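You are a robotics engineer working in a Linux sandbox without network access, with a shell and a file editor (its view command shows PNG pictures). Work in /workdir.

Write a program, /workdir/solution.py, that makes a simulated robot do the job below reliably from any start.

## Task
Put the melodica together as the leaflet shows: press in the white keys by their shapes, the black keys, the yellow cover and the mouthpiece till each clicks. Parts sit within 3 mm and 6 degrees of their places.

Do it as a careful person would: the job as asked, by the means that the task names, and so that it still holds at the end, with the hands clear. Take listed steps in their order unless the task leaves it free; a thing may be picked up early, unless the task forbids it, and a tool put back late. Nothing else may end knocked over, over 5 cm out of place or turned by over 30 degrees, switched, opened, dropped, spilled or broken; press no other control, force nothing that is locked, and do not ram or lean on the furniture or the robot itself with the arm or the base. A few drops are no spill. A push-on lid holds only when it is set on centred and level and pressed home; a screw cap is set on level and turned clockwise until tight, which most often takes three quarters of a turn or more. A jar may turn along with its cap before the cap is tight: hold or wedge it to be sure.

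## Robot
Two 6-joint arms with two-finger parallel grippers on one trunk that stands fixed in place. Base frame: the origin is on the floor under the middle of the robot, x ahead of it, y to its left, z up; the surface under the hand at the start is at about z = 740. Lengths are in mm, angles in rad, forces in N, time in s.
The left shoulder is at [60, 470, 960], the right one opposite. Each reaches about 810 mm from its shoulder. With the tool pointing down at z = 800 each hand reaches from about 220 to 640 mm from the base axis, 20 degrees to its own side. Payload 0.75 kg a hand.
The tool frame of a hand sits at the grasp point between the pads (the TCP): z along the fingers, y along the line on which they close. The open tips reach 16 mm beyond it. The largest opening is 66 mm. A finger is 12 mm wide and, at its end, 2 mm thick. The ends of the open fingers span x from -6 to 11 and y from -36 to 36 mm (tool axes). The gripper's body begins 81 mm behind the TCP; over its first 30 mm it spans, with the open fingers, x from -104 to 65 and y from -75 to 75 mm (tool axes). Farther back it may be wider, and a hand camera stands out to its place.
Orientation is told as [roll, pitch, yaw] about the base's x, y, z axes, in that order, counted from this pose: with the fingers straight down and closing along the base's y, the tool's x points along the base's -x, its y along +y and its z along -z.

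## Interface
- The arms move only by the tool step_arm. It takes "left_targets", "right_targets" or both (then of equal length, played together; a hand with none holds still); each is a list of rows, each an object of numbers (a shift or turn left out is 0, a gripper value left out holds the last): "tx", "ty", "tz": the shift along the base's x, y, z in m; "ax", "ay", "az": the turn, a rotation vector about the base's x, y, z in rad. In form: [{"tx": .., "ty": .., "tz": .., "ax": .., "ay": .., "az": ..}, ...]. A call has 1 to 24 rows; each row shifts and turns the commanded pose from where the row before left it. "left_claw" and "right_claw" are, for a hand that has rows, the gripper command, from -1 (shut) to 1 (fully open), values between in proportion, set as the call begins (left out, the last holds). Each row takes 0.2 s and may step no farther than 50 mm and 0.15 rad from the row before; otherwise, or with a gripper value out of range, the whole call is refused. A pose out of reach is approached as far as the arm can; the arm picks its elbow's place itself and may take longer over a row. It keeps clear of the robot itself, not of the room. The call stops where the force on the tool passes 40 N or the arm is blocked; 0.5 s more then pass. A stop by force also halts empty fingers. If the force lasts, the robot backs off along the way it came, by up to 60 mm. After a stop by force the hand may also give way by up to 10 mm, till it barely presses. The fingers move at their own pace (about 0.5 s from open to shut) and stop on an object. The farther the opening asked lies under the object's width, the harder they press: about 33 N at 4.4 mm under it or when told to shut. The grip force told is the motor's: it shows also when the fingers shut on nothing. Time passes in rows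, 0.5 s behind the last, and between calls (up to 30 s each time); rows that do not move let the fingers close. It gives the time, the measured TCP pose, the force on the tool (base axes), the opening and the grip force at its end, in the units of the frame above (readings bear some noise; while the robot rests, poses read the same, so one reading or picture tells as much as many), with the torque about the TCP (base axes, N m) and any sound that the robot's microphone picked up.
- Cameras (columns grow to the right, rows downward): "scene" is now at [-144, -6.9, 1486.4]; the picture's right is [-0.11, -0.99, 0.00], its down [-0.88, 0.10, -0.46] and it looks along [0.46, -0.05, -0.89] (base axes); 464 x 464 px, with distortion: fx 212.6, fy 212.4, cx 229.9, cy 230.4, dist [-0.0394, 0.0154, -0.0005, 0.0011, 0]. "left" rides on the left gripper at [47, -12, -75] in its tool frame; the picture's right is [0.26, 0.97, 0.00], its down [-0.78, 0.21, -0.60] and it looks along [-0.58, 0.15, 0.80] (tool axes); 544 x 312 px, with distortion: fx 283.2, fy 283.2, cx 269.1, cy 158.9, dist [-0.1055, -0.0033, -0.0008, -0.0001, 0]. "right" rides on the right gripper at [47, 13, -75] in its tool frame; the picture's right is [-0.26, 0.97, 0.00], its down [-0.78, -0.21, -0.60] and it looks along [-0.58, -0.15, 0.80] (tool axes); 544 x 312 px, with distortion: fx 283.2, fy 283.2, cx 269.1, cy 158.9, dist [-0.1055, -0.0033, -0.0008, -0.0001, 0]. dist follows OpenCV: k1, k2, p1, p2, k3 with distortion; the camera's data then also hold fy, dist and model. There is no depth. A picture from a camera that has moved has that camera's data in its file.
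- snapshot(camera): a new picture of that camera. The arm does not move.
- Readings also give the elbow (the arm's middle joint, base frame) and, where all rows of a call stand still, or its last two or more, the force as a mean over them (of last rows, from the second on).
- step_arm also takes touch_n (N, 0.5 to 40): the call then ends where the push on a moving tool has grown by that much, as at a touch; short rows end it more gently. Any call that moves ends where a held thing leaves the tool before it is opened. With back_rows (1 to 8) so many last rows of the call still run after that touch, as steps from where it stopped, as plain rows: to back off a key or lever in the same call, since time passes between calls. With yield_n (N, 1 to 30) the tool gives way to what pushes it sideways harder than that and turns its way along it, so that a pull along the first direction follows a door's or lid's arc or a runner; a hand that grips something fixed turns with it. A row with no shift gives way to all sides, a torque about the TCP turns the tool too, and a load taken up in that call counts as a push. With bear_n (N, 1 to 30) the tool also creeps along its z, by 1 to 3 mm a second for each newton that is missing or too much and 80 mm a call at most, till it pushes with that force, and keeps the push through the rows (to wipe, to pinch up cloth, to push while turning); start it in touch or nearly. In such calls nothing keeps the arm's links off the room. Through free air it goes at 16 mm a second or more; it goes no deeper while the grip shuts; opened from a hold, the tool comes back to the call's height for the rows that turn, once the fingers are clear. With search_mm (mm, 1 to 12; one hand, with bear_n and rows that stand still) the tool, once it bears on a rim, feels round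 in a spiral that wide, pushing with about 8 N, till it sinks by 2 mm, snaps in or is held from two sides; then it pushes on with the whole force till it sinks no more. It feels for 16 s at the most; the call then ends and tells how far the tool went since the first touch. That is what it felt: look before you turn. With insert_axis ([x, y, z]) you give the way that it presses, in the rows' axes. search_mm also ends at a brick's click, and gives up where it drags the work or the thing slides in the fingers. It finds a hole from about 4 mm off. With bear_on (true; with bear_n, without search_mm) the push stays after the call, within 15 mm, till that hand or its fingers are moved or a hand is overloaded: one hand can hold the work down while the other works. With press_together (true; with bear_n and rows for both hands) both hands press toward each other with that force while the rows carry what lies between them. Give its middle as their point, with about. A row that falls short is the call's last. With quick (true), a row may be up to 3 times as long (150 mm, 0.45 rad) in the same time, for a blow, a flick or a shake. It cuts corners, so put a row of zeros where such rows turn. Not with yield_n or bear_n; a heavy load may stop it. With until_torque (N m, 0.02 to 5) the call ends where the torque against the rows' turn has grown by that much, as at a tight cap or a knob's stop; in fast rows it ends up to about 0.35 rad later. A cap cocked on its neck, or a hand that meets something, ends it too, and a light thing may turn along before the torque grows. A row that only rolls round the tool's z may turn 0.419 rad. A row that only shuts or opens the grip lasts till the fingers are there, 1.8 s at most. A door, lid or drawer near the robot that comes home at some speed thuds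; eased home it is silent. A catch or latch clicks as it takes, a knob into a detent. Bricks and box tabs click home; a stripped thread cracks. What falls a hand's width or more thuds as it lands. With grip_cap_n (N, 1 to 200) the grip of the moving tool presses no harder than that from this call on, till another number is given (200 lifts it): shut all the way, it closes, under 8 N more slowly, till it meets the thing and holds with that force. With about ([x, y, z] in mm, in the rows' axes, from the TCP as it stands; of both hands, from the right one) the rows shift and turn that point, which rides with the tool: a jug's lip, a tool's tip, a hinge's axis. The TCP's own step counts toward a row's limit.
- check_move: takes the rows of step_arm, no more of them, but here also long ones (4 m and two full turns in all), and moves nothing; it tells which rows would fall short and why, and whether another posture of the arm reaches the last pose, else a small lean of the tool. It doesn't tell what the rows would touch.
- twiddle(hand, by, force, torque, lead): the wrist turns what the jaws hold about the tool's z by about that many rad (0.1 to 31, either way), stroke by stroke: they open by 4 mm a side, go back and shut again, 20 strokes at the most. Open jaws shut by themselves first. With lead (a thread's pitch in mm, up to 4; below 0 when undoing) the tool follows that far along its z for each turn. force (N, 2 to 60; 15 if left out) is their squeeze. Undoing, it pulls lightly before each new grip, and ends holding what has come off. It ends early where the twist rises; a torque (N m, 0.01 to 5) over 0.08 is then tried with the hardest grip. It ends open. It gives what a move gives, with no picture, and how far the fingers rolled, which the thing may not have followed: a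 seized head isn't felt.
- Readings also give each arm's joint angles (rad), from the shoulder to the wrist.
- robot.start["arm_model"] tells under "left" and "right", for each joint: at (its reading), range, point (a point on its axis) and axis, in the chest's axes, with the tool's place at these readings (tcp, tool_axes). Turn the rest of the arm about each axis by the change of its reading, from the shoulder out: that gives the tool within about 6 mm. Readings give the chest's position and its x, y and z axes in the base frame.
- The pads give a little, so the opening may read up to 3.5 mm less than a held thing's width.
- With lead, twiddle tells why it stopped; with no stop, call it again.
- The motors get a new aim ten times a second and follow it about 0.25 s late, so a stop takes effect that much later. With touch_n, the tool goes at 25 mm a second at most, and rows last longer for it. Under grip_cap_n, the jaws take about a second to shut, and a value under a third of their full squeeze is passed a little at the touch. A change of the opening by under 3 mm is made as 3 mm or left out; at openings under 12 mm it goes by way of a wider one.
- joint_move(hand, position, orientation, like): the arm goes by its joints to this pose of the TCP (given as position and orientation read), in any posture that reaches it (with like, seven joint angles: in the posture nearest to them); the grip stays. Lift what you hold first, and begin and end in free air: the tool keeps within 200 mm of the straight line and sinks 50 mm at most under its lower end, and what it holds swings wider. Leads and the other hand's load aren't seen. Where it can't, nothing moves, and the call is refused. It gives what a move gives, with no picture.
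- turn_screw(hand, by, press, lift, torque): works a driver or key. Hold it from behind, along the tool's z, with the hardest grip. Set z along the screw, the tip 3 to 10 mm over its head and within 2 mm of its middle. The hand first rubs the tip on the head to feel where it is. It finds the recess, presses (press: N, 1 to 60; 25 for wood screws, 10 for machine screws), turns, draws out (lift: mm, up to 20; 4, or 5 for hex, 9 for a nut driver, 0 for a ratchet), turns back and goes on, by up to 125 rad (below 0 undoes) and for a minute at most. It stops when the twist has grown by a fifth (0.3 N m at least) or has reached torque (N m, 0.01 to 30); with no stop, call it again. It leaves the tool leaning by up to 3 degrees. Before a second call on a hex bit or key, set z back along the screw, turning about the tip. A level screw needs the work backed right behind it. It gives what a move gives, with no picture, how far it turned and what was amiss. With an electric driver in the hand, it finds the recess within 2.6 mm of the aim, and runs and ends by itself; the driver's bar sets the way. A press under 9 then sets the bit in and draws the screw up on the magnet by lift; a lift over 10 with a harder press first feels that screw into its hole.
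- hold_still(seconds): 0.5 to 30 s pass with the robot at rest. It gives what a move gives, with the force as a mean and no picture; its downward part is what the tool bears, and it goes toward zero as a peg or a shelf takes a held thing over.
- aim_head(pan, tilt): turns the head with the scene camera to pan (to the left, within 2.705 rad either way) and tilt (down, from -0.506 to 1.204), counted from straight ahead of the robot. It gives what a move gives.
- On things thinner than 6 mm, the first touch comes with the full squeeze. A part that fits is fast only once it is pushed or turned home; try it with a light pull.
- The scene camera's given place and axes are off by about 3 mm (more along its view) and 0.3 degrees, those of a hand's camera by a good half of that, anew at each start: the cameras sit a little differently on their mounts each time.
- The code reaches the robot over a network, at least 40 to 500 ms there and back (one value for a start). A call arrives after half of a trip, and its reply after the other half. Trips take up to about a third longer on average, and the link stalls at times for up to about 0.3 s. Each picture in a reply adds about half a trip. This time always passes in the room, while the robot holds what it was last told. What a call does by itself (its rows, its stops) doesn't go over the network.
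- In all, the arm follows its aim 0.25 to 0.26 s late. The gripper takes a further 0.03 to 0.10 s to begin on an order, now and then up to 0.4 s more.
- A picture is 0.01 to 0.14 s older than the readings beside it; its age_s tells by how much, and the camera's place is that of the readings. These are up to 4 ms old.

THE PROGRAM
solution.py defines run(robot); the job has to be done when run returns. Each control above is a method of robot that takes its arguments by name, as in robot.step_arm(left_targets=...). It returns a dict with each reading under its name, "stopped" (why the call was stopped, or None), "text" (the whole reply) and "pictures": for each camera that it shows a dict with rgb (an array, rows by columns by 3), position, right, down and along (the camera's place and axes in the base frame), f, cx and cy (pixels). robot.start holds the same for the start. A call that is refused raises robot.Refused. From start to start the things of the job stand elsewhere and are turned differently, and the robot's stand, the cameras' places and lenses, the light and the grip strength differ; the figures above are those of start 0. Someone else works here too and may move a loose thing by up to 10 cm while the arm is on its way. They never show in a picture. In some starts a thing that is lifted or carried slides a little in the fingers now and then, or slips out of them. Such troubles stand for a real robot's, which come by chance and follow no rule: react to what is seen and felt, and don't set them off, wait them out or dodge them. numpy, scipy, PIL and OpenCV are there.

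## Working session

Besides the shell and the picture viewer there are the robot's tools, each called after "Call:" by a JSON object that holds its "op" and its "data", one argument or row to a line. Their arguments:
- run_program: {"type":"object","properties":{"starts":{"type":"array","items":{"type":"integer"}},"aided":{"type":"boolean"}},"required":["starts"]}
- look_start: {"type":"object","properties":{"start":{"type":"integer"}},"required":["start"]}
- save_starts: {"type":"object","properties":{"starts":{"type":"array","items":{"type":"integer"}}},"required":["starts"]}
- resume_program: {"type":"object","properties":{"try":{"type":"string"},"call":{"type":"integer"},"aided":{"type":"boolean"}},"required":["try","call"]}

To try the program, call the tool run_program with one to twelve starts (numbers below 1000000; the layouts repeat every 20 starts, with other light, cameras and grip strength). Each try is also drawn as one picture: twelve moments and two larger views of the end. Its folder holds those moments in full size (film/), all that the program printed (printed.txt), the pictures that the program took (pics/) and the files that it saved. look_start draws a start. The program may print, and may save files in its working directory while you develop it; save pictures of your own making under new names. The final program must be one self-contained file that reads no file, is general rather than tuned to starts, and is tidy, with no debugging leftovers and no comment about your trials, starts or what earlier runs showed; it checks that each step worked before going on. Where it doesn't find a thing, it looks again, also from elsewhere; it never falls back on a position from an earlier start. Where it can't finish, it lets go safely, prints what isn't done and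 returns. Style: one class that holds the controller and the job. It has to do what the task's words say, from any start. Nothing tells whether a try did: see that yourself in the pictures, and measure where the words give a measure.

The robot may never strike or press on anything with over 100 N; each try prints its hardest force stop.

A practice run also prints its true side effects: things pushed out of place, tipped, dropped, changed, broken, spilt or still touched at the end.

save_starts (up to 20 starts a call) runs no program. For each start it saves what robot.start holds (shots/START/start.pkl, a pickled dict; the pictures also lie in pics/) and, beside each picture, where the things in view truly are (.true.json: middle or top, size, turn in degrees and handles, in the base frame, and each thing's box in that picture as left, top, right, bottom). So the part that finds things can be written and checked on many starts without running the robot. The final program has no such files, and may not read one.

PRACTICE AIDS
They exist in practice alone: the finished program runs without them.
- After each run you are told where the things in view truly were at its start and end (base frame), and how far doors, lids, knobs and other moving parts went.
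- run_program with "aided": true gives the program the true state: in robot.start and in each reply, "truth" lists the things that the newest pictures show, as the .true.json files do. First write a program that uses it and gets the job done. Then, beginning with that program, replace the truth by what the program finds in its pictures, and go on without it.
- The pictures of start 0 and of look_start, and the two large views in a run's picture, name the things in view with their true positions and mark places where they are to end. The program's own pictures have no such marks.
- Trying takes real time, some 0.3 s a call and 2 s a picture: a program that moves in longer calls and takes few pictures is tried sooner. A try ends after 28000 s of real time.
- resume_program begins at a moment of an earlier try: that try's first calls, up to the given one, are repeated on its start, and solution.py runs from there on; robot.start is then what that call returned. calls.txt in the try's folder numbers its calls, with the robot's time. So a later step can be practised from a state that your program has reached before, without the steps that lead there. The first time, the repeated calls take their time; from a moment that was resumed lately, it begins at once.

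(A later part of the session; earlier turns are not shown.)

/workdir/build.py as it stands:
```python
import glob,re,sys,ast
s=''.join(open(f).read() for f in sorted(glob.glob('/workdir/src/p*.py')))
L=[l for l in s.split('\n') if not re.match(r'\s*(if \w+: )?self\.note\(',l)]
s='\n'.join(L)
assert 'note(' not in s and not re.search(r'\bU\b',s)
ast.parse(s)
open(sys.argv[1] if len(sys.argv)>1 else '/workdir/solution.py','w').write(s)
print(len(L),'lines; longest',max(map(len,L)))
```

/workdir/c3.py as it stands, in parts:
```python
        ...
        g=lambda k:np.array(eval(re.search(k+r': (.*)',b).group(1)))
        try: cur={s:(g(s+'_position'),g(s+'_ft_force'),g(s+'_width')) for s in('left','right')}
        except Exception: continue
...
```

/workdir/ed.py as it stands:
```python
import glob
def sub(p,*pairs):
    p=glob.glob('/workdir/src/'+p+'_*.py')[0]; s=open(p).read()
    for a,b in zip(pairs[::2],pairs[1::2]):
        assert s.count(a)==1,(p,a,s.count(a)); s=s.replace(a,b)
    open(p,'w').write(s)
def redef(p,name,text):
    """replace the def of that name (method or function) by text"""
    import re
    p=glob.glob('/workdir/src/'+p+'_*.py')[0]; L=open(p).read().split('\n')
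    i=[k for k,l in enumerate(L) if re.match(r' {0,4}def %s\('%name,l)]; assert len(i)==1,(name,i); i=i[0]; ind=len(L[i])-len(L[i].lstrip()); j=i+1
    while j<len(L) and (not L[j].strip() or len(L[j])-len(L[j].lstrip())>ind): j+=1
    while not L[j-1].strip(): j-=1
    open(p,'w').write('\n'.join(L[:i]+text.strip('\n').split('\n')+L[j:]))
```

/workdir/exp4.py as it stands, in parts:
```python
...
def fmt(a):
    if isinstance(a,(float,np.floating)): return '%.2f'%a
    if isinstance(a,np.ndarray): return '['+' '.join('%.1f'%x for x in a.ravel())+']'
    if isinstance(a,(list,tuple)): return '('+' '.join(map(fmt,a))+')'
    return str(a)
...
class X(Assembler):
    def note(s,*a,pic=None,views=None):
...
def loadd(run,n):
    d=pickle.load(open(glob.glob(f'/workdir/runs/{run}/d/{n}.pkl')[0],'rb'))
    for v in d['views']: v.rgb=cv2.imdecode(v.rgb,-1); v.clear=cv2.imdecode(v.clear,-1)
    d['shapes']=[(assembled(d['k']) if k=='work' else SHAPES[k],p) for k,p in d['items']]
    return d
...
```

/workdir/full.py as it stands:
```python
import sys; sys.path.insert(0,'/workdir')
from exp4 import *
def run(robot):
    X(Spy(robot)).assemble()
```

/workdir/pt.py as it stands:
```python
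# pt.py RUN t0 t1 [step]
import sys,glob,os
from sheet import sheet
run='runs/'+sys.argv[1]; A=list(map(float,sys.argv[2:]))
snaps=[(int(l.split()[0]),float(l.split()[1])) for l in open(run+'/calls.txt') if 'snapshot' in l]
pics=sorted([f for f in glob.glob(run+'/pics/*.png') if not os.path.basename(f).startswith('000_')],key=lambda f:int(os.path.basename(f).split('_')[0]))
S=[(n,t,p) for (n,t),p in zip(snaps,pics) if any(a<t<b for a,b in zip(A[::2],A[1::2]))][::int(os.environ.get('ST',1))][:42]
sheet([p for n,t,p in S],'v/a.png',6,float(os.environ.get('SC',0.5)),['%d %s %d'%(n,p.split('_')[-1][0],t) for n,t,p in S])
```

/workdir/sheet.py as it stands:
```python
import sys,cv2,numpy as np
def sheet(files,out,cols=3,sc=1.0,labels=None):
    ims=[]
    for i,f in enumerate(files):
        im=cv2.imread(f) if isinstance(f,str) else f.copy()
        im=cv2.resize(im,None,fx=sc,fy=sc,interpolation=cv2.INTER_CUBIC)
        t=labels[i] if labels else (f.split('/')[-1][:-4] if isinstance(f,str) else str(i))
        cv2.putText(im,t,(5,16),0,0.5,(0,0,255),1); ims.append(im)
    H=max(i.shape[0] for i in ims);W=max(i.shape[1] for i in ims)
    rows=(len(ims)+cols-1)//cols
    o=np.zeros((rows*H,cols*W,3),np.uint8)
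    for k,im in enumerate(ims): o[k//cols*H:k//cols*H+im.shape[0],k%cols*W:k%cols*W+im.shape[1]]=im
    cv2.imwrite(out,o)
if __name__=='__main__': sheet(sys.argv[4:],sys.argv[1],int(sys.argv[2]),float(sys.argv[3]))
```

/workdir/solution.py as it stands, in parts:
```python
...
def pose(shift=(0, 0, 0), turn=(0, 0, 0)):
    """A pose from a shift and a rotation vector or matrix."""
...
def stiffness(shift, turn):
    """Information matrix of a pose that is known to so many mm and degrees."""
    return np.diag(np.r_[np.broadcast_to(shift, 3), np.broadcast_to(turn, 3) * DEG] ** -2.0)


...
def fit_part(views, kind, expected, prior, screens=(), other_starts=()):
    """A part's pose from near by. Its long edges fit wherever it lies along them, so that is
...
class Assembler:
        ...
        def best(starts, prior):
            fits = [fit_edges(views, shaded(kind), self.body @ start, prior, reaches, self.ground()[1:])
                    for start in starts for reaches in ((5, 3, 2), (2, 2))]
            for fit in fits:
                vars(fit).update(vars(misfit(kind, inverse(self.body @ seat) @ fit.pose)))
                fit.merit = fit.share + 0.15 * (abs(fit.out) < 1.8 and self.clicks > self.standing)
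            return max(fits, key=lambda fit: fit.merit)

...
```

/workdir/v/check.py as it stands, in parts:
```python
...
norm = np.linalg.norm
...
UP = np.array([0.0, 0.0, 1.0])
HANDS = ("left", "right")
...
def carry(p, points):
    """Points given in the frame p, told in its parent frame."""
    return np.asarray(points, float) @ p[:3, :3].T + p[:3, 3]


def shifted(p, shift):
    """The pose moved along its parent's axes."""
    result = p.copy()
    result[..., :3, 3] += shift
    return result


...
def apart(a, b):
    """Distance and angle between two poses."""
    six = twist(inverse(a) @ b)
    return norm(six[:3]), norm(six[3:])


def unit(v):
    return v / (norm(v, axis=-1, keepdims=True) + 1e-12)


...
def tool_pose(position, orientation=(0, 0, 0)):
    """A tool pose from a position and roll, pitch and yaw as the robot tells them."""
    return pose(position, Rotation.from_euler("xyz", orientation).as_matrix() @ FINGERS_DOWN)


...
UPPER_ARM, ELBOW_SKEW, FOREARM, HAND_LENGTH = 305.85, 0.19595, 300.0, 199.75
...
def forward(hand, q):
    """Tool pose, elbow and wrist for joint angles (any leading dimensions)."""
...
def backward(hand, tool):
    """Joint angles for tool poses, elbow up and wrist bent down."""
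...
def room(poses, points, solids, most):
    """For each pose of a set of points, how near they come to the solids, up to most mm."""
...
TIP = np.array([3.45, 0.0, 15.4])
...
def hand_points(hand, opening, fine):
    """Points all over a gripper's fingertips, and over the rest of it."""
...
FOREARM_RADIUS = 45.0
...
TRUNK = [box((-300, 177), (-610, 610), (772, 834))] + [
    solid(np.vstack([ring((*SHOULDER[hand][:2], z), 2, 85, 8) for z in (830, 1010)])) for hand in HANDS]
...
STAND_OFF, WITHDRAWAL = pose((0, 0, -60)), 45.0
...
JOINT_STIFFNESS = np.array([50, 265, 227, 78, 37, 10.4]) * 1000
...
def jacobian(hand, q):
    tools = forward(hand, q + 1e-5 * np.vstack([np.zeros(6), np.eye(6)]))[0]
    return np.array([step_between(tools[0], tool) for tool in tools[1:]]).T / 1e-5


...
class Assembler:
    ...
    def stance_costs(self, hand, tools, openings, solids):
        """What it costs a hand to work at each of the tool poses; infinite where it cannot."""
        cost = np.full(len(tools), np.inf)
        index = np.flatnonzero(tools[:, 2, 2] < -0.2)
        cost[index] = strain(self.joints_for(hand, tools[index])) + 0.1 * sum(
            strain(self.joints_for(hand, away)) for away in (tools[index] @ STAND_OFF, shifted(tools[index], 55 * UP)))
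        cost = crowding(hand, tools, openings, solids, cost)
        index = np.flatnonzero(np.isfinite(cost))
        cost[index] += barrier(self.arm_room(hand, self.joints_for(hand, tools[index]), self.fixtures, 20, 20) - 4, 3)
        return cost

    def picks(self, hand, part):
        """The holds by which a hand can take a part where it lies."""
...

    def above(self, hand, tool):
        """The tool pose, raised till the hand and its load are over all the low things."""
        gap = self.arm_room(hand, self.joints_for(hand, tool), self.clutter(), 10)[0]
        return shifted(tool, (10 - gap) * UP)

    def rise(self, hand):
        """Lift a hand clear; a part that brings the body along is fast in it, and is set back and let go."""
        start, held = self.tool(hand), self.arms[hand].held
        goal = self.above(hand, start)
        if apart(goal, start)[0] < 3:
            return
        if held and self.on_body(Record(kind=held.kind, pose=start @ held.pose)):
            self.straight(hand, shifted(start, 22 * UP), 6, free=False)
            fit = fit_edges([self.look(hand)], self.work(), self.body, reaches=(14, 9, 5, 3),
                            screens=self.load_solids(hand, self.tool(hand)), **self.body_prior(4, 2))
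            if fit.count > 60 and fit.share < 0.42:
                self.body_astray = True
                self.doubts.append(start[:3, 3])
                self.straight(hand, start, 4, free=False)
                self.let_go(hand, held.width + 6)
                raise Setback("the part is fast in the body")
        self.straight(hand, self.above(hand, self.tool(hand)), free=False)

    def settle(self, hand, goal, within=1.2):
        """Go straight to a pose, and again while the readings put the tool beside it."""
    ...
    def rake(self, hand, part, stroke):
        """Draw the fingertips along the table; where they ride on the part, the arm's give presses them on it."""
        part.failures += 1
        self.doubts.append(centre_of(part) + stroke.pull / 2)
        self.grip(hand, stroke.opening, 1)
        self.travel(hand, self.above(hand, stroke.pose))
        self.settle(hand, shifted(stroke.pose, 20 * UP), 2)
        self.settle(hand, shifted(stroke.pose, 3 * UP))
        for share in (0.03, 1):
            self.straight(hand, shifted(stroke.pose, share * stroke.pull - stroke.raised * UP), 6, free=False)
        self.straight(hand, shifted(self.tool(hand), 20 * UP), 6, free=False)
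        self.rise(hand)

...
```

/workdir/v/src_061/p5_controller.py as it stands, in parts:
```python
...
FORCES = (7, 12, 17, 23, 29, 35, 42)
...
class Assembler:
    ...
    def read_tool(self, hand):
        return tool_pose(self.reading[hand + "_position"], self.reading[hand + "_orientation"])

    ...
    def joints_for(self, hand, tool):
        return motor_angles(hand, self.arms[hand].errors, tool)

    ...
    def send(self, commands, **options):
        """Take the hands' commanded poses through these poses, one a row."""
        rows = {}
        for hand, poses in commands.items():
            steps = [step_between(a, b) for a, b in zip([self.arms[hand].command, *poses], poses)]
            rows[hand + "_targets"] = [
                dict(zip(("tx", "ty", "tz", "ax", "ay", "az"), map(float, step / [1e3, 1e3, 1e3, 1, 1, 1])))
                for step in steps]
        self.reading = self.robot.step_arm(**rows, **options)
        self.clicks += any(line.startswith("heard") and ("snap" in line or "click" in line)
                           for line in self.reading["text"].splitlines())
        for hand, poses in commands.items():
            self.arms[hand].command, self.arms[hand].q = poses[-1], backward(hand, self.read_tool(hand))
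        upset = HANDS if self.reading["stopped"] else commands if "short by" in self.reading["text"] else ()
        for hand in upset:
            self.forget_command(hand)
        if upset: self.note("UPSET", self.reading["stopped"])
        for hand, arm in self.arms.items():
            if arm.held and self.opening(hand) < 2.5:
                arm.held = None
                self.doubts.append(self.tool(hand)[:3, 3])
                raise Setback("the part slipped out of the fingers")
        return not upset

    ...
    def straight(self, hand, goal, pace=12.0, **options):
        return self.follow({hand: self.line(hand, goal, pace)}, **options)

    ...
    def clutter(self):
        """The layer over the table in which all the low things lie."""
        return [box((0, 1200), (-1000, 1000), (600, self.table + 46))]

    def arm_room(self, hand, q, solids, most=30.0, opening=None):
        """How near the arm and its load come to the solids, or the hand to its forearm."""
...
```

```bash
cd /workdir && cat > g17.py <<'EOF'
from mk import *
import re
def parts(h,q):
    q=np.reshape(q,(-1,6)); tools,el,wr=forward(h,q); F=np.tile(np.eye(4),(len(q),1,1)); F[:,:3,2],F[:,:3,3]=unit(wr-el),el
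    ax=np.outer(np.linspace(0,FOREARM,11),UP); P=np.vstack(hand_points(h,30,False))
    return np.array([room(tools,P,TRUNK[:1],99),room(tools,P,TRUNK[1:],99),room(F,ax,TRUNK[:1],150)-FOREARM_RADIUS,room(F,ax,TRUNK[1:],150)-FOREARM_RADIUS]).T,wr
A={h:[] for h in HANDS}
for f in sorted(glob.glob('runs/0[456]*/texts.txt')):
    p={};o={};last={}
    for l in open(f):
        m=re.match(r'(left|right)_(position|orientation): (.*)',l)
        if m:
            if m[2]=='position': p[m[1]]=eval(m[3])
            else: last[m[1]]=(*p[m[1]],*eval(m[3])); A[m[1]].append(last[m[1]])
        elif "robot's body" in l:
            h=l.split()[0]; q=backward(h,tool_pose(last[h][:3],last[h][3:])); g,w=parts(h,q); print(f[5:17],h,fmt((g,w,np.array(last[h][:3]))))
for h in HANDS:
    U_=np.unique(np.array(A[h]),axis=0); q=backward(h,np.array([tool_pose(u[:3],u[3:]) for u in U_])); g,w=parts(h,q)
    print(h,len(q),[fmt(np.sort(g[:,i])[[0,3,10,30,100]]) for i in range(4)])
print(FOREARM_RADIUS)
for q in ([0.482,0.4,2.391,0.712,0.801,0.424],[0.24,0.518,2.155,0.5,0.99,0.424],[0.3,1.1,0.6,0,0.8,0],[0.3,1.0,0.9,0,1.2,0]):
    print('compliance',(jacobian('left',np.array(q))[2]**2/JOINT_STIFFNESS).sum())
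EOF
python g17.py
```

```text
040_start114 left ([-4.3 99.0 91.8 72.9] [202.1 242.3 970.8] [336.9 269.3 825.9])
047_start314 left ([-3.8 99.0 92.5 72.0] [203.6 243.7 971.5] [331.4 282.7 823.0])
052_start517 right ([-0.3 99.0 55.7 102.6] [155.1 -102.7 934.7] [264.1 34.4 838.7])
055_start604 left ([25.7 21.2 99.2 57.1] [161.2 691.1 978.2] [214.5 520.8 888.5])
063_start855 left ([-7.3 83.8 87.5 46.5] [197.4 296.6 966.5] [342.3 298.2 829.1])
063_start855 left ([-8.4 85.9 84.7 48.7] [196.9 294.5 963.7] [340.3 284.5 825.0])
063_start855 left ([-8.0 84.5 89.6 46.1] [196.3 295.5 968.6] [341.8 303.8 832.0])
left 28893 ['[-14.4 -8.4 -4.0 6.8 13.9]', '[18.8 22.1 27.8 45.0 73.2]', '[15.5 16.4 17.0 20.0 36.3]', '[23.1 24.9 28.4 39.4 56.1]']
right 34859 ['[-2.8 -1.0 0.5 7.9 12.5]', '[18.2 24.0 30.5 40.9 59.6]', '[8.6 9.9 11.8 16.1 23.7]', '[20.5 22.5 25.2 31.9 44.1]']
45.0
compliance 0.46974025429288235
compliance 0.5752912856300969
compliance 3.062276401900835
compliance 1.633475393295133
```

```bash
cd /workdir && grep -n "^STAND_OFF\|^WITHDRAWAL\|^FORCES\|^GENTLE" src/*.py; cat > e_.py <<'EOF'
from ed import *
sub('p7','''self.fixtures, 20, 20) - 4, 3)
        return cost
''','''self.fixtures, 20, 20) - 4, 3)
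        cost[index] += 6 - room(tools[index] @ STAND_OFF, np.vstack(hand_points(hand, 20, False)), TRUNK[:1], 6)
        return cost
''')
redef('p8','above','''
    def above(self, hand, tool):
        """The tool pose, raised till the hand and its load are over all the low things and off the trunk's deck."""
        for solids in (self.clutter(), TRUNK[:1]):
            tool = shifted(tool, (10 - self.arm_room(hand, self.joints_for(hand, tool), solids, 10)[0]) * UP)
        return tool
''')
sub('p8','''        for share in (0.03, 1):
            self.straight(hand, shifted(stroke.pose, share * stroke.pull - stroke.raised * UP), 6, free=False)
''','''        give = np.sum(RAKE_FORCE * jacobian(hand, self.arms[hand].q)[2] ** 2 / JOINT_STIFFNESS)
        for share in (0.03, 1):
            self.straight(hand, shifted(stroke.pose, share * stroke.pull - min(stroke.raised, give) * UP), 6, free=False)
''')
import glob,re
for p in glob.glob('src/*.py'):
    s=open(p).read(); t=re.sub(r'(?m)^(FORCES = .*\n)',r'\1RAKE_FORCE = 11\n',s)
    if t!=s: open(p,'w').write(t); print(p)
EOF
PYTHONPATH=. python e_.py; python build.py; grep -n "def route" -A42 src/p5_controller.py; time timeout 500 python g9.py "[(k,i) for k in (1,5,8,11,15,17,18) for i in range(400,412)]"
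```

```text
src/p2_models.py:7:GENTLE_GRIP, FULL_GRIP = 7, 200
src/p4g_grasps.py:14:STAND_OFF, WITHDRAWAL = pose((0, 0, -60)), 45.0
src/p5_controller.py:19:FORCES = (7, 12, 17, 23, 29, 35, 42)
src/p5_controller.py
2790 lines; longest 130
297:    def route(self, hand, goal, margin=22.0):
298-        """A short polyline of joint angles that leads to the goal clear of everything."""
299-        start = self.arms[hand].q
300-        groups = [self.fixtures + self.arm_obstacles(OTHER[hand]), self.clutter()]
301-        ends = [self.arm_room(hand, [start, goal], solids) for solids in groups]
302-        known = {}
303-
304-        def clear(i, j):
305-            if (i, j) not in known:
306-                q = np.linspace(nodes[i], nodes[j], int(effort_between(nodes[i], nodes[j]) / 14) + 3)
307-                away = np.array([effort_between(q, start), effort_between(q, goal)]).T
308-                known[i, j] = all(
309-                    (self.arm_room(hand, q[part], solids) >= np.minimum((end - 2 + 0.1 * away[part]).min(1), margin)).all()
310-                    for part in (np.s_[2::5], np.s_[:]) for solids, end in zip(groups, ends))
311-            return known[i, j]
312-
313-        nodes = np.array([start, goal])
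314-        if clear(0, 1):
315-            return nodes
316-        tools = forward(hand, np.linspace(start, goal, 5))[0]
317-        for count in (0, 6, 12, 18):
318-            shifts = self.dice.uniform((-120, -40, 0), (60, 200, 160), (count, 3)) * self.dice.random((count, 1)) \
319-                * [1, SIDE[hand], 1]
320-            shifts = np.vstack([np.outer((30, 70), UP), shifts])
321-            high = np.tile(np.linspace(start, goal, 5), (count // 2, 1, 1))
322-            high[..., :3] = REST[hand][:3] + ALOFT + self.dice.normal(0, count / 70, (len(high), 1, 3))
323-            between = np.vstack([backward(hand, shifted(tools, shift)) for shift in shifts]
324-                                + [*high, *(high[:, ::4] + [start, goal]) / 2]
325-                                + [backward(hand, tools @ pose((0, 0, -60))), *np.linspace([start, goal], REST[hand], 5)[1:]])
326-            between = between[joint_room(between) > 0.02]
327-            between = between[self.arm_room(hand, between, groups[0] + groups[1]) > margin]
328-            nodes, known = np.vstack([start, goal, between]), {(0, 1): False}
329-            lengths = effort_between(nodes[:, None], nodes[None]) + 40
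330-            for _ in range(400):
331-                total, before = dijkstra(lengths, indices=0, return_predecessors=True)
332-                if np.isinf(total[1]):
333-                    break
334-                path = [1]
335-                while path[0]:
336-                    path.insert(0, before[path[0]])
337-                blocked = next((pair for pair in zip(path, path[1:]) if not clear(*pair)), None)
338-                if blocked is None:
339-                    return nodes[path]
........n.........n.................................................................
real	4m36.561s
user	7m41.797s
sys	0m5.637s
```

```bash
cd /workdir && awk '/^#1184 /{f=1} /^#1247 /{f=0} f' runs/063_start855/texts.txt | grep -n "heard\|stopped" | head; SC=0.42 python pt.py 063_start855 1785 1878
```

```text
(no output)
```

View /workdir/v/a.png

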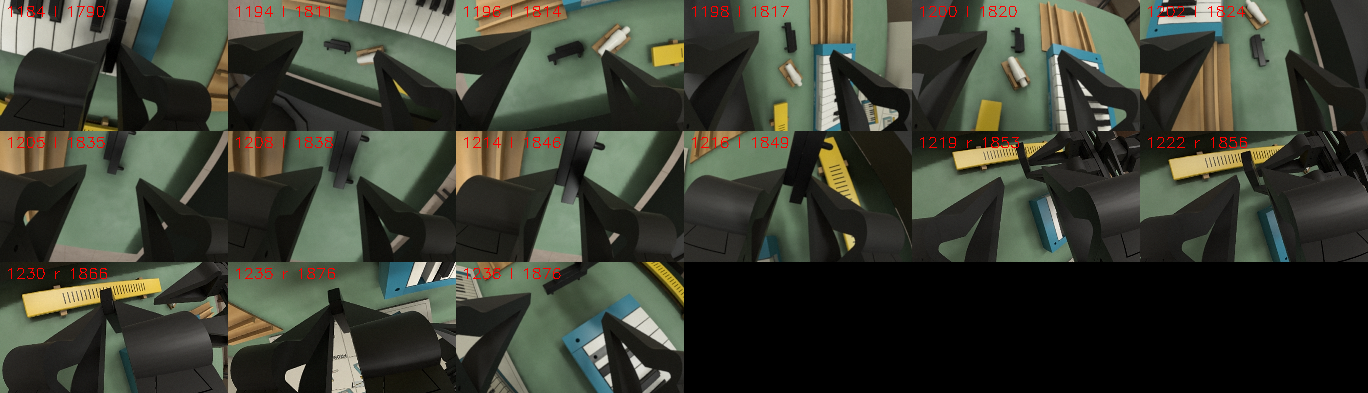

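```bash
cd /workdir && awk '/^#1177 /{f=1} /^#1194 /{f=0} f' runs/063_start855/texts.txt | grep -v "snapshot" | grep "^#\|left_pos\|left_ft\|right_pos\|right_ft\|time_s" | tr '\n' ' ' | sed 's/#/\n#/g; s/_position//g; s/_ft_force/F/g; s/_targets//g' | cut -c1-190; echo; grep " rack " runs/063_start855/trace.txt | tail -6 | cut -c1-80; grep -n "def clutter" -A9 src/p5_controller.py; python - <<'EOF'
from exp4 import *
for n in (1171,1176,1180):
    d=loadd('063_start855',n); print(n,fmt((d['tools']['left'][:3,3],d['tools']['right'][:3,3],carry(d['tools']['right'],TIP),d['items'][0][1][:3,3],d['body'][:3,3])))
EOF
SC=0.7 C=4 python pc.py 063_start855 1171 1179 1180 1184
```

```text
#1177 step_arm {'left': 11, 'quick': True} time_s: 1778.1 left: [385.2, -20.6, 831.7] leftF: [-7.5, 14.3, 1.4] right: [722.8, -477.9, 884.0] rightF: [-14.5, 0.4, 3.0] 
#1178 step_arm {'right': 24, 'quick': True} time_s: 1784.0 left: [385.6, -20.4, 831.8] leftF: [-4.1, 8.7, 1.8] right: [466.1, -75.7, 850.0] rightF: [-16.2, -11.1, 1.2] 
#1181 step_arm {'left': 4} time_s: 1787.6 left: [376.3, -19.5, 812.0] leftF: [8.6, -14.9, -1.3] right: [466.1, -75.7, 850.0] rightF: [-17.0, -11.6, 1.2] 
#1182 step_arm {'left': 2} time_s: 1788.7 left: [375.9, -19.3, 811.9] leftF: [-4.6, 10.2, 7.0] right: [466.1, -75.7, 850.0] rightF: [-16.8, -12.0, 0.8] 
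#1183 step_arm {'left': 5} time_s: 1790.3 left: [371.7, -15.2, 817.7] leftF: [5.5, -8.3, -6.1] right: [466.1, -75.7, 850.0] rightF: [-16.1, -10.0, 1.3] 
#1185 step_arm {'left': 3} time_s: 1792.0 left: [368.8, -10.6, 816.7] leftF: [3.0, -4.7, -4.9] right: [466.1, -75.7, 850.0] rightF: [-15.1, -11.1, 0.5] 
#1186 step_arm {'left': 15, 'quick': True} time_s: 1797.7 left: [302.4, 327.9, 807.9] leftF: [1.9, -1.1, 4.0] right: [466.1, -75.7, 850.0] rightF: [-16.7, -11.7, 0.9] 
#1187 step_arm {'left': 7} time_s: 1799.8 left: [306.2, 323.8, 766.7] leftF: [-5.2, 3.6, 5.2] right: [466.1, -75.7, 850.0] rightF: [-15.8, -10.7, 1.4] 
#1188 step_arm {'left': 3, 'left_claw': -0.33939393939393936} time_s: 1801.3 left: [306.4, 323.7, 766.6] leftF: [-5.1, 2.7, 8.0] right: [466.1, -75.7, 850.0] rightF: [-16.6, -11.2, -0.2] 
#1189 step_arm {'left': 7} time_s: 1803.4 left: [331.1, 315.1, 800.4] leftF: [-0.6, -0.6, -7.9] right: [466.1, -75.7, 850.0] rightF: [-15.6, -11.6, 0.7] 
#1190 step_arm {'left': 2} time_s: 1804.5 left: [331.4, 315.1, 811.7] leftF: [4.9, -3.2, -6.7] right: [466.1, -75.7, 850.0] rightF: [-15.6, -12.3, -0.2] 
#1191 step_arm {'left': 1, 'left_claw': 1.0} time_s: 1805.6 left: [331.2, 315.2, 811.9] leftF: [7.1, -4.4, -6.6] right: [466.1, -75.7, 850.0] rightF: [-16.9, -10.2, 1.0] 
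#1192 step_arm {'right': 12, 'quick': True} time_s: 1808.7 left: [331.2, 315.2, 811.9] leftF: [7.3, -4.7, -5.3] right: [328.3, -400.6, 939.7] rightF: [8.8, 2.9, 0.5] 
#1193 step_arm {'left': 11, 'quick': True} time_s: 1811.6 left: [351.5, 264.3, 915.8] leftF: [7.8, -7.8, -1.8] right: [328.1, -400.7, 939.7] rightF: [10.0, 2.2, 0.3] 

#1071 t1613 rack 1 0.90 1552 [0.1 0.1 -0.0]
#1084 t1634 rack 1 0.92 1362 [-0.1 0.0 -0.0]
#1098 t1662 rack 1 0.91 1490 [0.1 -0.3 -0.0]
#1168 t1765 rack 1 0.91 112 [-0.2 0.2 0.0]
#1262 t1935 rack 1 0.78 1080 [-0.1 0.5 0.0]
#1287 t1990 rack 1 0.81 199 [-0.3 0.0 0.1]
274:    def clutter(self):
275-        """The layer over the table in which all the low things lie."""
276-        return [box((0, 1200), (-1000, 1000), (600, self.table + 46))]
277-
278-    def arm_room(self, hand, q, solids, most=30.0, opening=None):
279-        """How near the arm and its load come to the solids, or the hand to its forearm."""
280-        arm = self.arms[hand]
281-        q = self.true_joints(hand, np.reshape(q, (-1, 6)))
282-        tools, elbows, wrists = forward(hand, q)
283-        points = np.vstack(hand_points(hand, round(self.opening(hand) if opening is None else opening, -1), False))
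1171 ([364.6 292.7 805.0] [721.2 -479.3 884.1] [733.3 -475.0 875.0] [405.3 291.8 754.1] [414.2 68.3 739.3])
1176 ([375.5 291.4 833.8] [721.2 -479.3 884.1] [733.3 -475.0 875.0] [406.7 290.3 806.7] [414.2 68.3 739.3])
1180 ([389.2 -17.7 831.8] [466.7 -75.3 845.0] [462.8 -73.2 829.8] [432.1 -22.2 804.0] [413.7 68.2 739.6])
518 518
```

View /workdir/v/a.png

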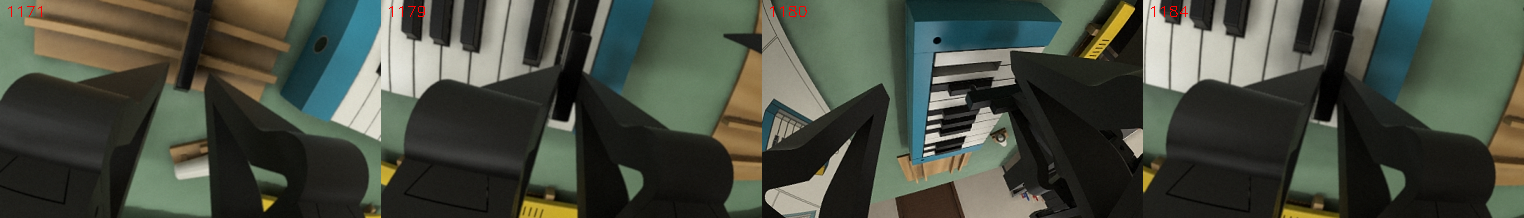

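```bash
cd /workdir && sed -n '/def learn_drive/,/def park/p' src/p5_controller.py | sed -n '8,78p'
```

```text
        rows = np.hstack([np.linalg.inv(jacobian(hand, arm.q)), drive_terms(arm.q, way)])[slid]
        jitter = rows[:, :6] * JITTER
        surprise = (backward(hand, arm.command) - arm.q)[slid] - rows @ arm.drive
        spread = rows @ arm.drive_cover @ rows.T + jitter @ jitter.T + np.eye(len(rows)) * (0.0012 * doubt) ** 2
        gain = arm.drive_cover @ rows.T @ np.linalg.inv(spread)
        limit = 3 * np.sqrt(np.diag(spread))
        arm.drive += gain @ np.clip(surprise, -limit, limit)
        arm.drive_cover -= gain @ rows @ arm.drive_cover
        arm.command = pose(arm.command[:3, 3] - arm.drive[:3],
                           pose(turn=-arm.drive[3:6])[:3, :3] @ arm.command[:3, :3])
        arm.drive[:6] = 0

    def follow(self, paths, rest=1, free=True, **options):
        """Move the joints through paths, one point a row, making up for sag and friction."""
        count = max(len(path) for path in paths.values()) + rest
        commands, starts, runs = {}, {}, {}
        for hand, path in paths.items():
            arm = self.arms[hand]
            starts[hand], runs[hand], commands[hand] = arm.q, np.zeros(6), []
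            for before, q in zip([arm.q, *path], path):
                runs[hand] = np.where(runs[hand] * (q - before) >= 0, runs[hand], 0) + q - before
                arm.way = np.clip(runs[hand] / 0.0015, -1, 1)
                commands[hand].append(self.command_for(hand, q, arm.way))
            commands[hand] += commands[hand][-1:] * (count - len(path))
        commands = self.within_row_limits(commands, 2.9 if options.get("quick") else 1.0)
        count = len(next(iter(commands.values())))
        for rows in np.array_split(np.arange(count), (count + 23) // 24):
            if not self.send({hand: [poses[i] for i in rows] for hand, poses in commands.items()}, **options):
                return False
        if free:
            for hand in paths:
                moved, way = self.arms[hand].q - starts[hand], self.arms[hand].way
                way = np.where((np.abs(way) < 0.99) & (np.abs(moved) > 0.003) & (np.abs(moved) < 0.02), np.sign(moved), way)
                self.learn_drive(hand, way, norm(moved), 4.0 if options.get("quick") else 1.0)
        return True

    def within_row_limits(self, commands, scale):
        """The same commands, with rows that are too long cut up."""
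        result = {hand: [self.arms[hand].command] for hand in commands}
        for poses in zip(*commands.values()):
            gaps = [apart(result[hand][-1], p) for hand, p in zip(commands, poses)]
            pieces = int(max(max(shift / 49, turn / 0.147) for shift, turn in gaps) / scale) + 1
            for hand, p in zip(commands, poses):
                last = result[hand][-1]
                result[hand] += [blend(last, p, (k + 1) / pieces) for k in range(pieces)]
        return {hand: poses[1:] for hand, poses in result.items()}

    def line(self, hand, goal, pace):
        """Joint path that takes the tool straight to a pose, pace mm a row."""
        start = self.tool(hand)
        shift, turn = apart(start, goal)
        count = int(max(shift, 300 * turn) / pace) + 1
        return self.joints_for(hand, np.array([blend(start, goal, (k + 1) / count) for k in range(count)]))

    def straight(self, hand, goal, pace=12.0, **options):
        return self.follow({hand: self.line(hand, goal, pace)}, **options)

    def timed(self, hand, corners, speed):
        """Rows along a polyline of joint angles, eased in and out."""
        fine = np.vstack([corners[:1]] + [np.linspace(a, b, 21)[1:] for a, b in zip(corners, corners[1:])])
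        tools = forward(hand, fine)[0]
        gaps = np.array([apart(a, b) for a, b in zip(tools, tools[1:])])
        effort = np.maximum((gaps / [45, 0.14]).max(1), np.abs(np.diff(fine, axis=0)).max(1) / 0.16)
        done = np.r_[0, np.cumsum(effort + 1e-9)] / speed
        count = int(done[-1]) + 3
        pace = np.minimum(np.minimum(np.arange(1, count + 1) / 2, np.arange(count, 0, -1) ** 2 / 7), 1)
        marks = np.cumsum(pace) / pace.sum() * done[-1]
        return np.array([np.interp(marks, done, column) for column in fine.T]).T

    def grip(self, hand, opening, rows=2, force=FULL_GRIP):
        options = {hand + "_claw": float(np.clip(2 * opening / FULL_OPENING - 1, -1, 1))}
```

```bash
cd /workdir && cat > e_.py <<'EOF'
from ed import *
sub('p8','''        self.straight(hand, self.above(hand, self.tool(hand)), free=False)

    def settle''','''        for again in (False, True, True, True):
            goal = self.above(hand, self.tool(hand))
            if again and apart(goal, self.tool(hand))[0] < 4:
                break
            if again: self.note("low", hand, apart(goal, self.tool(hand))[0])
            self.straight(hand, goal, free=again)

    def settle''','"""Lift a hand clear; a part that brings the body along is fast in it, and is set back and let go."""','"""Lift a hand till it reads clear; a part that brings the body along is fast in it, and is set back and let go."""')
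EOF
PYTHONPATH=. python e_.py; sed -n '/^def fit_part/,/^def /p' src/p[34]_*.py; cat > g18.py <<'EOF'
import glob,re,numpy as np
n=0
for f in sorted(glob.glob('runs/0[456]*/trace.txt')):
    if f[5:8]<'047': continue
    L=open(f).read().split('\n')
    for i,l in enumerate(L):
        w=l.split()
        if len(w)>5 and w[2]=='take':
            n+=1; v=np.array(re.search(r'\[(.*)\]',l)[1].split(),float)
            if np.abs(v[:3]).max()>5 and float(w[3])>=.48 and int(w[4])>15:
                h=next((m for m in L[i+1:] if ' held ' in m or 'SETBACK' in m),'')
                print(f[5:8],f[14:17],w[0],*w[4-1:7],v[:3],'->',' '.join(h.split()[2:10]))
print(n)
EOF
sed -i 's/float(w\[3\])>=.48 and int(w\[4\])>15/float(w[4])>=.48 and int(w[5])>15/' g18.py; python g18.py | tail -32
```

```text
def fit_part(views, kind, expected, prior, screens=(), other_starts=()):
    """A part's pose from near by. Its long edges fit wherever it lies along them, so that is
    searched by itself; the result's lead tells how clearly the place beats all others."""
    def fit_from(start):
        return max((fit_edges(views, shaded(kind), start, prior, reaches, screens)
                    for reaches in ((12, 8, 5, 3, 2), (5, 3, 2))), key=lambda fit: fit.share)

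    first = best = fit_from(expected)
    for start in other_starts:
        if best.share > 0.7:
            break
        fit = fit_from(start)
        if fit.share > max(first.share + 0.12, best.share) and fit.count > 0.6 * first.count:
            best = fit
    axis, shifts = np.eye(3)[LENGTHWISE[kind]], np.arange(-22, 23) * 0.7
    moved = shifts - (inverse(best.pose) @ expected)[:3, 3] @ axis
    scores = np.array([end_evidence(views, kind, best.pose @ pose(shift * axis), screens) for shift in shifts])
    scores += 2.5 * np.exp(-0.5 * (moved / 2.5) ** 2)
    shift = shifts[scores.argmax()]
    if abs(shift) > 1:
        best = fit_edges(views, shaded(kind), best.pose @ pose(shift * axis), prior, (3, 2, 2), screens)
    best.lead = scores.max() - scores[np.abs(shifts - shift) > 2.5].max()
    return best


def fit_fingers(views, told, shift):
055 609 #1079 right 0.90 304 4.94 [-13.5  -0.    6.5] -> held right 0.86 131 0.72 [-0.6 0.3 2.0
055 613 #504 right 0.80 128 15.68 [-1.9 -0.9  6.8] -> held right 0.86 50 4.03 [-0.2 0.1 -0.2
055 613 #507 right 0.78 239 30.13 [-2.2 -0.9  7.6] -> held right 0.86 50 4.03 [-0.2 0.1 -0.2
055 616 #611 right 0.90 121 20.43 [-5.1  0.3 -2.3] -> held right 0.86 56 14.37 [-0.0 0.3 1.9
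055 616 #713 right 0.96 136 23.11 [ 7.9 -0.7 -3.7] -> held right 0.90 48 5.89 [0.1 -0.1 0.1
055 616 #983 left 0.93 70 12.13 [ 6.8  1.8 -0. ] -> held left 0.95 57 8.91 [-0.3 0.2 0.2
055 616 #986 left 0.93 141 16.19 [ 6.7  1.9 -0.6] -> held left 0.95 57 8.91 [-0.3 0.2 0.2
055 616 #1100 left 0.74 62 12.02 [-6.7  1.1 -2.2] -> held left 0.72 60 13.38 [0.8 -0.0 -0.2
055 616 #1103 left 0.79 122 23.95 [-7.1  0.9 -0.8] -> held left 0.72 60 13.38 [0.8 -0.0 -0.2
059 604 #996 right 0.83 237 4.91 [ 5.1 -0.5 -0.6] -> SETBACK no cover can be held properly
059 604 #1078 right 0.90 234 10.73 [-5.3 -1.  -0.1] -> SETBACK the fingers missed the part
059 604 #1131 right 0.76 240 8.39 [5.1 0.2 0.1] -> SETBACK the fingers missed the part
059 604 #1220 right 0.82 113 3.99 [ 7.9 -0.2 -0.3] -> SETBACK the fingers missed the part
059 604 #1223 right 0.76 237 5.95 [ 7.2 -0.1 -0.2] -> SETBACK the fingers missed the part
063 816 #683 left 0.93 42 0.91 [ 7.  -0.5  2. ] -> held left 0.94 41 2.23 [-11.1 -0.1 -2.5
063 816 #686 left 0.89 90 0.48 [11.4 -1.   3.1] -> held left 0.94 41 2.23 [-11.1 -0.1 -2.5
063 816 #1013 left 0.64 57 4.45 [5.3 0.1 1.7] -> held left 0.88 66 10.56 [1.2 -0.0 -0.5
063 816 #1122 left 0.77 139 11.82 [1.  0.1 6.1] -> held left 0.56 50 4.89 [-1.6 0.1 -1.8
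063 835 #1124 left 0.94 133 0.30 [11.7 -1.8 -5.7] -> held left 0.93 129 1.94 [2.1 -0.4 0.6
063 835 #1127 left 0.95 281 0.57 [13.6 -0.9 -5.3] -> held left 0.93 129 1.94 [2.1 -0.4 0.6
063 855 #144 left 0.90 55 8.93 [ 1.4 -1.1 -7.1] -> held left 0.60 50 7.29 [-0.3 0.0 0.6
063 855 #147 left 0.86 116 16.60 [ 1.7 -1.3 -7.4] -> held left 0.60 50 7.29 [-0.3 0.0 0.6
063 855 #313 left 0.98 57 8.69 [ 1.1 -1.3 -7. ] -> held left 0.76 51 8.27 [-0.3 -0.1 0.7
063 855 #316 left 0.97 116 16.00 [ 1.7 -1.4 -8. ] -> held left 0.76 51 8.27 [-0.3 -0.1 0.7
063 855 #1168 left 0.92 38 0.82 [ 9.6 -0.4  2.6] -> held left 0.70 35 1.17 [0.5 0.1 -0.4
063 855 #1171 left 0.82 72 0.92 [16.2 -0.4  4.2] -> held left 0.70 35 1.17 [0.5 0.1 -0.4
063 875 #592 left 0.76 89 0.18 [-8.8 -0.3 -0. ] -> held left 0.90 56 11.15 [0.1 0.2 -0.8
063 875 #1072 left 0.87 179 6.57 [ 5.9 -1.2 -1.9] -> held left 0.85 87 5.72 [-8.8 -0.1 0.9
063 935 #778 right 0.64 56 0.54 [ 12.   -3.1 -12.8] -> SETBACK the fingers missed the part
063 935 #781 right 0.53 134 0.89 [ 13.4  -3.2 -12.6] -> SETBACK the fingers missed the part
063 955 #308 left 0.91 121 14.43 [-0.6  0.9  5.4] -> held left 0.69 49 10.07 [0.5 0.1 -0.7
3329
```

```bash
cd /workdir && cat > g18.py <<'EOF'
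import glob,re,numpy as np
vec=lambda l:np.array(re.search(r'\[(.*?)\]',l)[1].split(),float)
for f in sorted(glob.glob('runs/0[456]*/trace.txt')):
    if f[5:8]<'047': continue
    L=open(f).read().split('\n'); kind=''
    for i,l in enumerate(L):
        w=l.split()
        if len(w)>3 and w[2]=='PICK': kind=w[3]
        if len(w)>5 and w[2] in('take','held') and float(w[6])<2.2 and float(w[4])>=.48 and int(w[5])>15 and np.linalg.norm(vec(l)[:3])>5:
            o=[]
            for m in L[i+1:]:
                u=m.split()
                if len(u)<3 or u[2] in('SETBACK','MARK'): o.append(' '.join(u[3:7])); break
                if u[2] in('take','held'):
                    o.append('%s%s%.0f,%.0f/%.0f'%(u[2][0],u[3][0],*vec(m)[[0,2]],float(u[6])))
                    if float(u[6])>4 or len(o)>3: break
            print(f[14:17],kind[:3],w[2][0]+w[3][0],'%.0f,%.0f/%s'%(*vec(l)[[0,2]],w[6]),'>',*o)
EOF
python g18.py
```

```text
308 M hr -11,-6/1.46 > hr11,6/1 tl-2,1/3 tl-2,1/9
308 M hr 11,6/1.01 > tl-2,1/3 tl-2,1/9
311 bla hl 15,4/0.11 > tr6,3/1 tr8,4/3 the part is not
311 bla tr 6,3/0.77 > tr8,4/3 the part is not
311 bla tr 7,2/1.24 > tr8,4/5
311 bla hr 12,0/0.24 > hr-12,-0/25
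311 bla tr 5,1/1.12 > tr4,2/1 hr-5,-2/2 hr0,-0/17
311 bla hr -5,-2/1.96 > hr0,-0/17
315 bla tl -8,-0/0.06 > tl-1,0/6
316 bla hr 15,4/0.25 > tl-8,3/6
316 bla tl 29,-7/2.10 > the left hand was
317 bla hr -8,-1/1.64 > hr7,1/26
318 bla hl 14,3/0.28 > tr6,4/1 tr-8,6/8
318 bla tr 6,4/0.99 > tr-8,6/8
319 bla hl 12,-0/0.04 > hl-12,-1/5
405 bla hl -10,-3/1.87 > tr4,-2/3 tr5,-3/13
405 bla hl -10,-3/1.99 > tr7,-8/1 tr7,-8/11
405 bla tr 7,-8/0.74 > tr7,-8/11
405 bla tl -1,5/2.15 > tl-1,1/16
505 M hr -7,-2/0.13 > hr7,1/26
505 bla hl 14,2/0.98 > hl-0,-0/2 tr0,-2/1 the part is not
505 bla tr 7,2/0.94 > tr-1,0/8
511 bla hl 14,4/0.01 > tr3,2/1 tr7,4/1 the part is not
512 bla hl -7,-2/1.53 > hl2,0/1 tr-0,-2/4
518 bla tr 10,3/0.87 > hr-9,-2/1 hr-0,0/5
518 bla hr -9,-2/1.26 > hr-0,0/5
604 bla hl -12,-3/0.53 > hl1,-0/1 tr-1,-0/5
604 bla tr -2,5/1.56 > hr1,-2/2 hr1,-2/22
608 bla hl 13,2/0.09 > hl-0,1/2 hl-0,0/2 hl-0,0/2 the part was not
609 cov tr -14,7/1.39 > tr-14,6/5
604 cov hr 3,4/1.09 > hr-1,0/12
816 bla tl 7,2/0.91 > tl11,3/0 hl-11,-2/2 hl0,-0/3 tr1,2/3
816 bla tl 11,3/0.48 > hl-11,-2/2 hl0,-0/3 tr1,2/3 tr1,1/17
835 cov tl 12,-6/0.30 > tl14,-5/1 hl2,1/2 hl-13,9/6
835 cov tl 14,-5/0.57 > hl2,1/2 hl-13,9/6
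855 bla tl 10,3/0.82 > tl16,4/1 hl0,-0/1 hl12,3/3 the left hand was
855 bla tl 16,4/0.92 > hl0,-0/1 hl12,3/3 the left hand was
875 bla tl -9,-0/0.18 > tl-1,0/3 hl0,-1/11
935 bla tr 12,-13/0.54 > tr13,-13/1 the fingers missed the
935 bla tr 13,-13/0.89 > the fingers missed the
```

```bash
cd /workdir && grep -l "^def fit_part" src/*.py; cat > e_.py <<'EOF'
from ed import *
import glob
p=[f for f in glob.glob('src/*.py') if '\ndef fit_part' in open(f).read()][0][4:6]
sub(p,'''    shift = shifts[scores.argmax()]
''','''    lead = scores.max() - scores[np.abs(shifts - shifts[scores.argmax()]) > 2.5].max()
    shift = shifts[(scores - 9 * np.maximum(np.abs(moved) - 3.5, 0) * (lead < 2.2)).argmax()]
''','''    best.lead = scores.max() - scores[np.abs(shifts - shift) > 2.5].max()
''','''    best.lead = lead
''','''    searched by itself; the result's lead tells how clearly the place beats all others."""''','''    searched by itself; the result's lead tells how clearly one place beats all others.
    Without a clear lead, the part is taken to lie about where it was expected."""''')
EOF
PYTHONPATH=. python e_.py; python build.py v/solution_064.py; rm -rf v/src_064; cp -r src v/src_064; python - <<'EOF'
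from exp4 import *
d=loadd('063_start855',1168); k,p=d['items'][0]; e=shifted(p,-9.9*p[:3,1]*np.sign(p[0,1]))
f=fit_part(d['views'],k,e,stiffness((2,2,.3),(1,1,4))); print(fmt((e[:3,3],f.pose[:3,3],f.share,f.lead)))
EOF
timeout 200 python g9.py "[(k,i) for k in (2,12,18) for i in range(420,424)]"; cp full.py solution.py
```

```text
src/p3_vision.py
2796 lines; longest 130
([388.7 292.5 754.8] [388.6 292.4 754.8] 0.94 1.39)
............
```

```bash
cd /workdir && ls && cat build.py && cat full.py && wc -l src/* && ls v | tail -30
```

```text
__pycache__
a1.py
a10.py
a2.py
a3.py
a4.py
a5.py
a6.py
a7.py
a8.py
a9.py
b1.py
b2.py
b3.py
b4.py
b5.py
b6.py
b7.py
b8.py
b9.py
bias.py
build.py
c1.py
c10.py
c11.py
c12.py
c13.py
c14.py
c15.py
c2.py
c3.py
c4.py
c5.py
c6.py
c7.py
c8.py
c9.py
cr.py
d1.py
d2.py
d3.py
d4.py
d5.py
d6.py
d7.py
d8.py
d9.py
dev.py
devlib.py
drift.py
drop.py
e1.py
e2.py
e3.py
e4.py
e5.py
e6.py
e7.py
e8.py
e9.py
e_.py
ed.py
endv.py
exp1.py
exp2.py
exp3.py
exp4.py
exp5.py
f1.py
full.py
g1.py
g10.py
g11.py
g12.py
g13.py
g14.py
g15.py
g16.py
g17.py
g18.py
g2.py
g3.py
g4.py
g5.py
g6.py
g7.py
g8.py
g9.py
hyst.pkl
i1.py
k1.py
k2.py
k3.py
k4.py
k5.py
m1.py
m2.py
m3.py
mk.py
mock.py
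mock0.py
mont.py
pc.py
pics
plot.py
pp.py
pt.py
r1.py
res.py
res2.py
rp.py
runs
sh.py
sheet.py
shots
show.py
slides.py
solution.py
src
start0
summ.py
t1.py
t2.py
t3.py
tr.sh
util.py
v
z1.py
z2.py
z3.py
z4.py
import glob,re,sys,ast
s=''.join(open(f).read() for f in sorted(glob.glob('/workdir/src/p*.py')))
L=[l for l in s.split('\n') if not re.match(r'\s*(if \w+: )?self\.note\(',l)]
s='\n'.join(L)
assert 'note(' not in s and not re.search(r'\bU\b',s)
ast.parse(s)
open(sys.argv[1] if len(sys.argv)>1 else '/workdir/solution.py','w').write(s)
print(len(L),'lines; longest',max(map(len,L)))
import sys; sys.path.insert(0,'/workdir')
from exp4 import *
def run(robot):
    X(Spy(robot)).assemble()
   331 src/p1_geometry.py
   188 src/p2_models.py
   333 src/p3_vision.py
   298 src/p4_finding.py
   135 src/p4g_grasps.py
   491 src/p5_controller.py
   158 src/p6_survey.py
   192 src/p7_planning.py
   259 src/p8_handling.py
   440 src/p9_fitting.py
  2825 total
mem.log
mock10
mock11
mock14
mock15
mock17
mock18
mock2
mock5
mock6
mock9
o1
o2
old
rp_061_start815.pkl
sol.py
solution_060.py
solution_061.py
solution_064.py
src_041
src_047
src_048
src_052
src_055
src_057
src_060
src_061
src_064
t.py
tmp_build.py
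```

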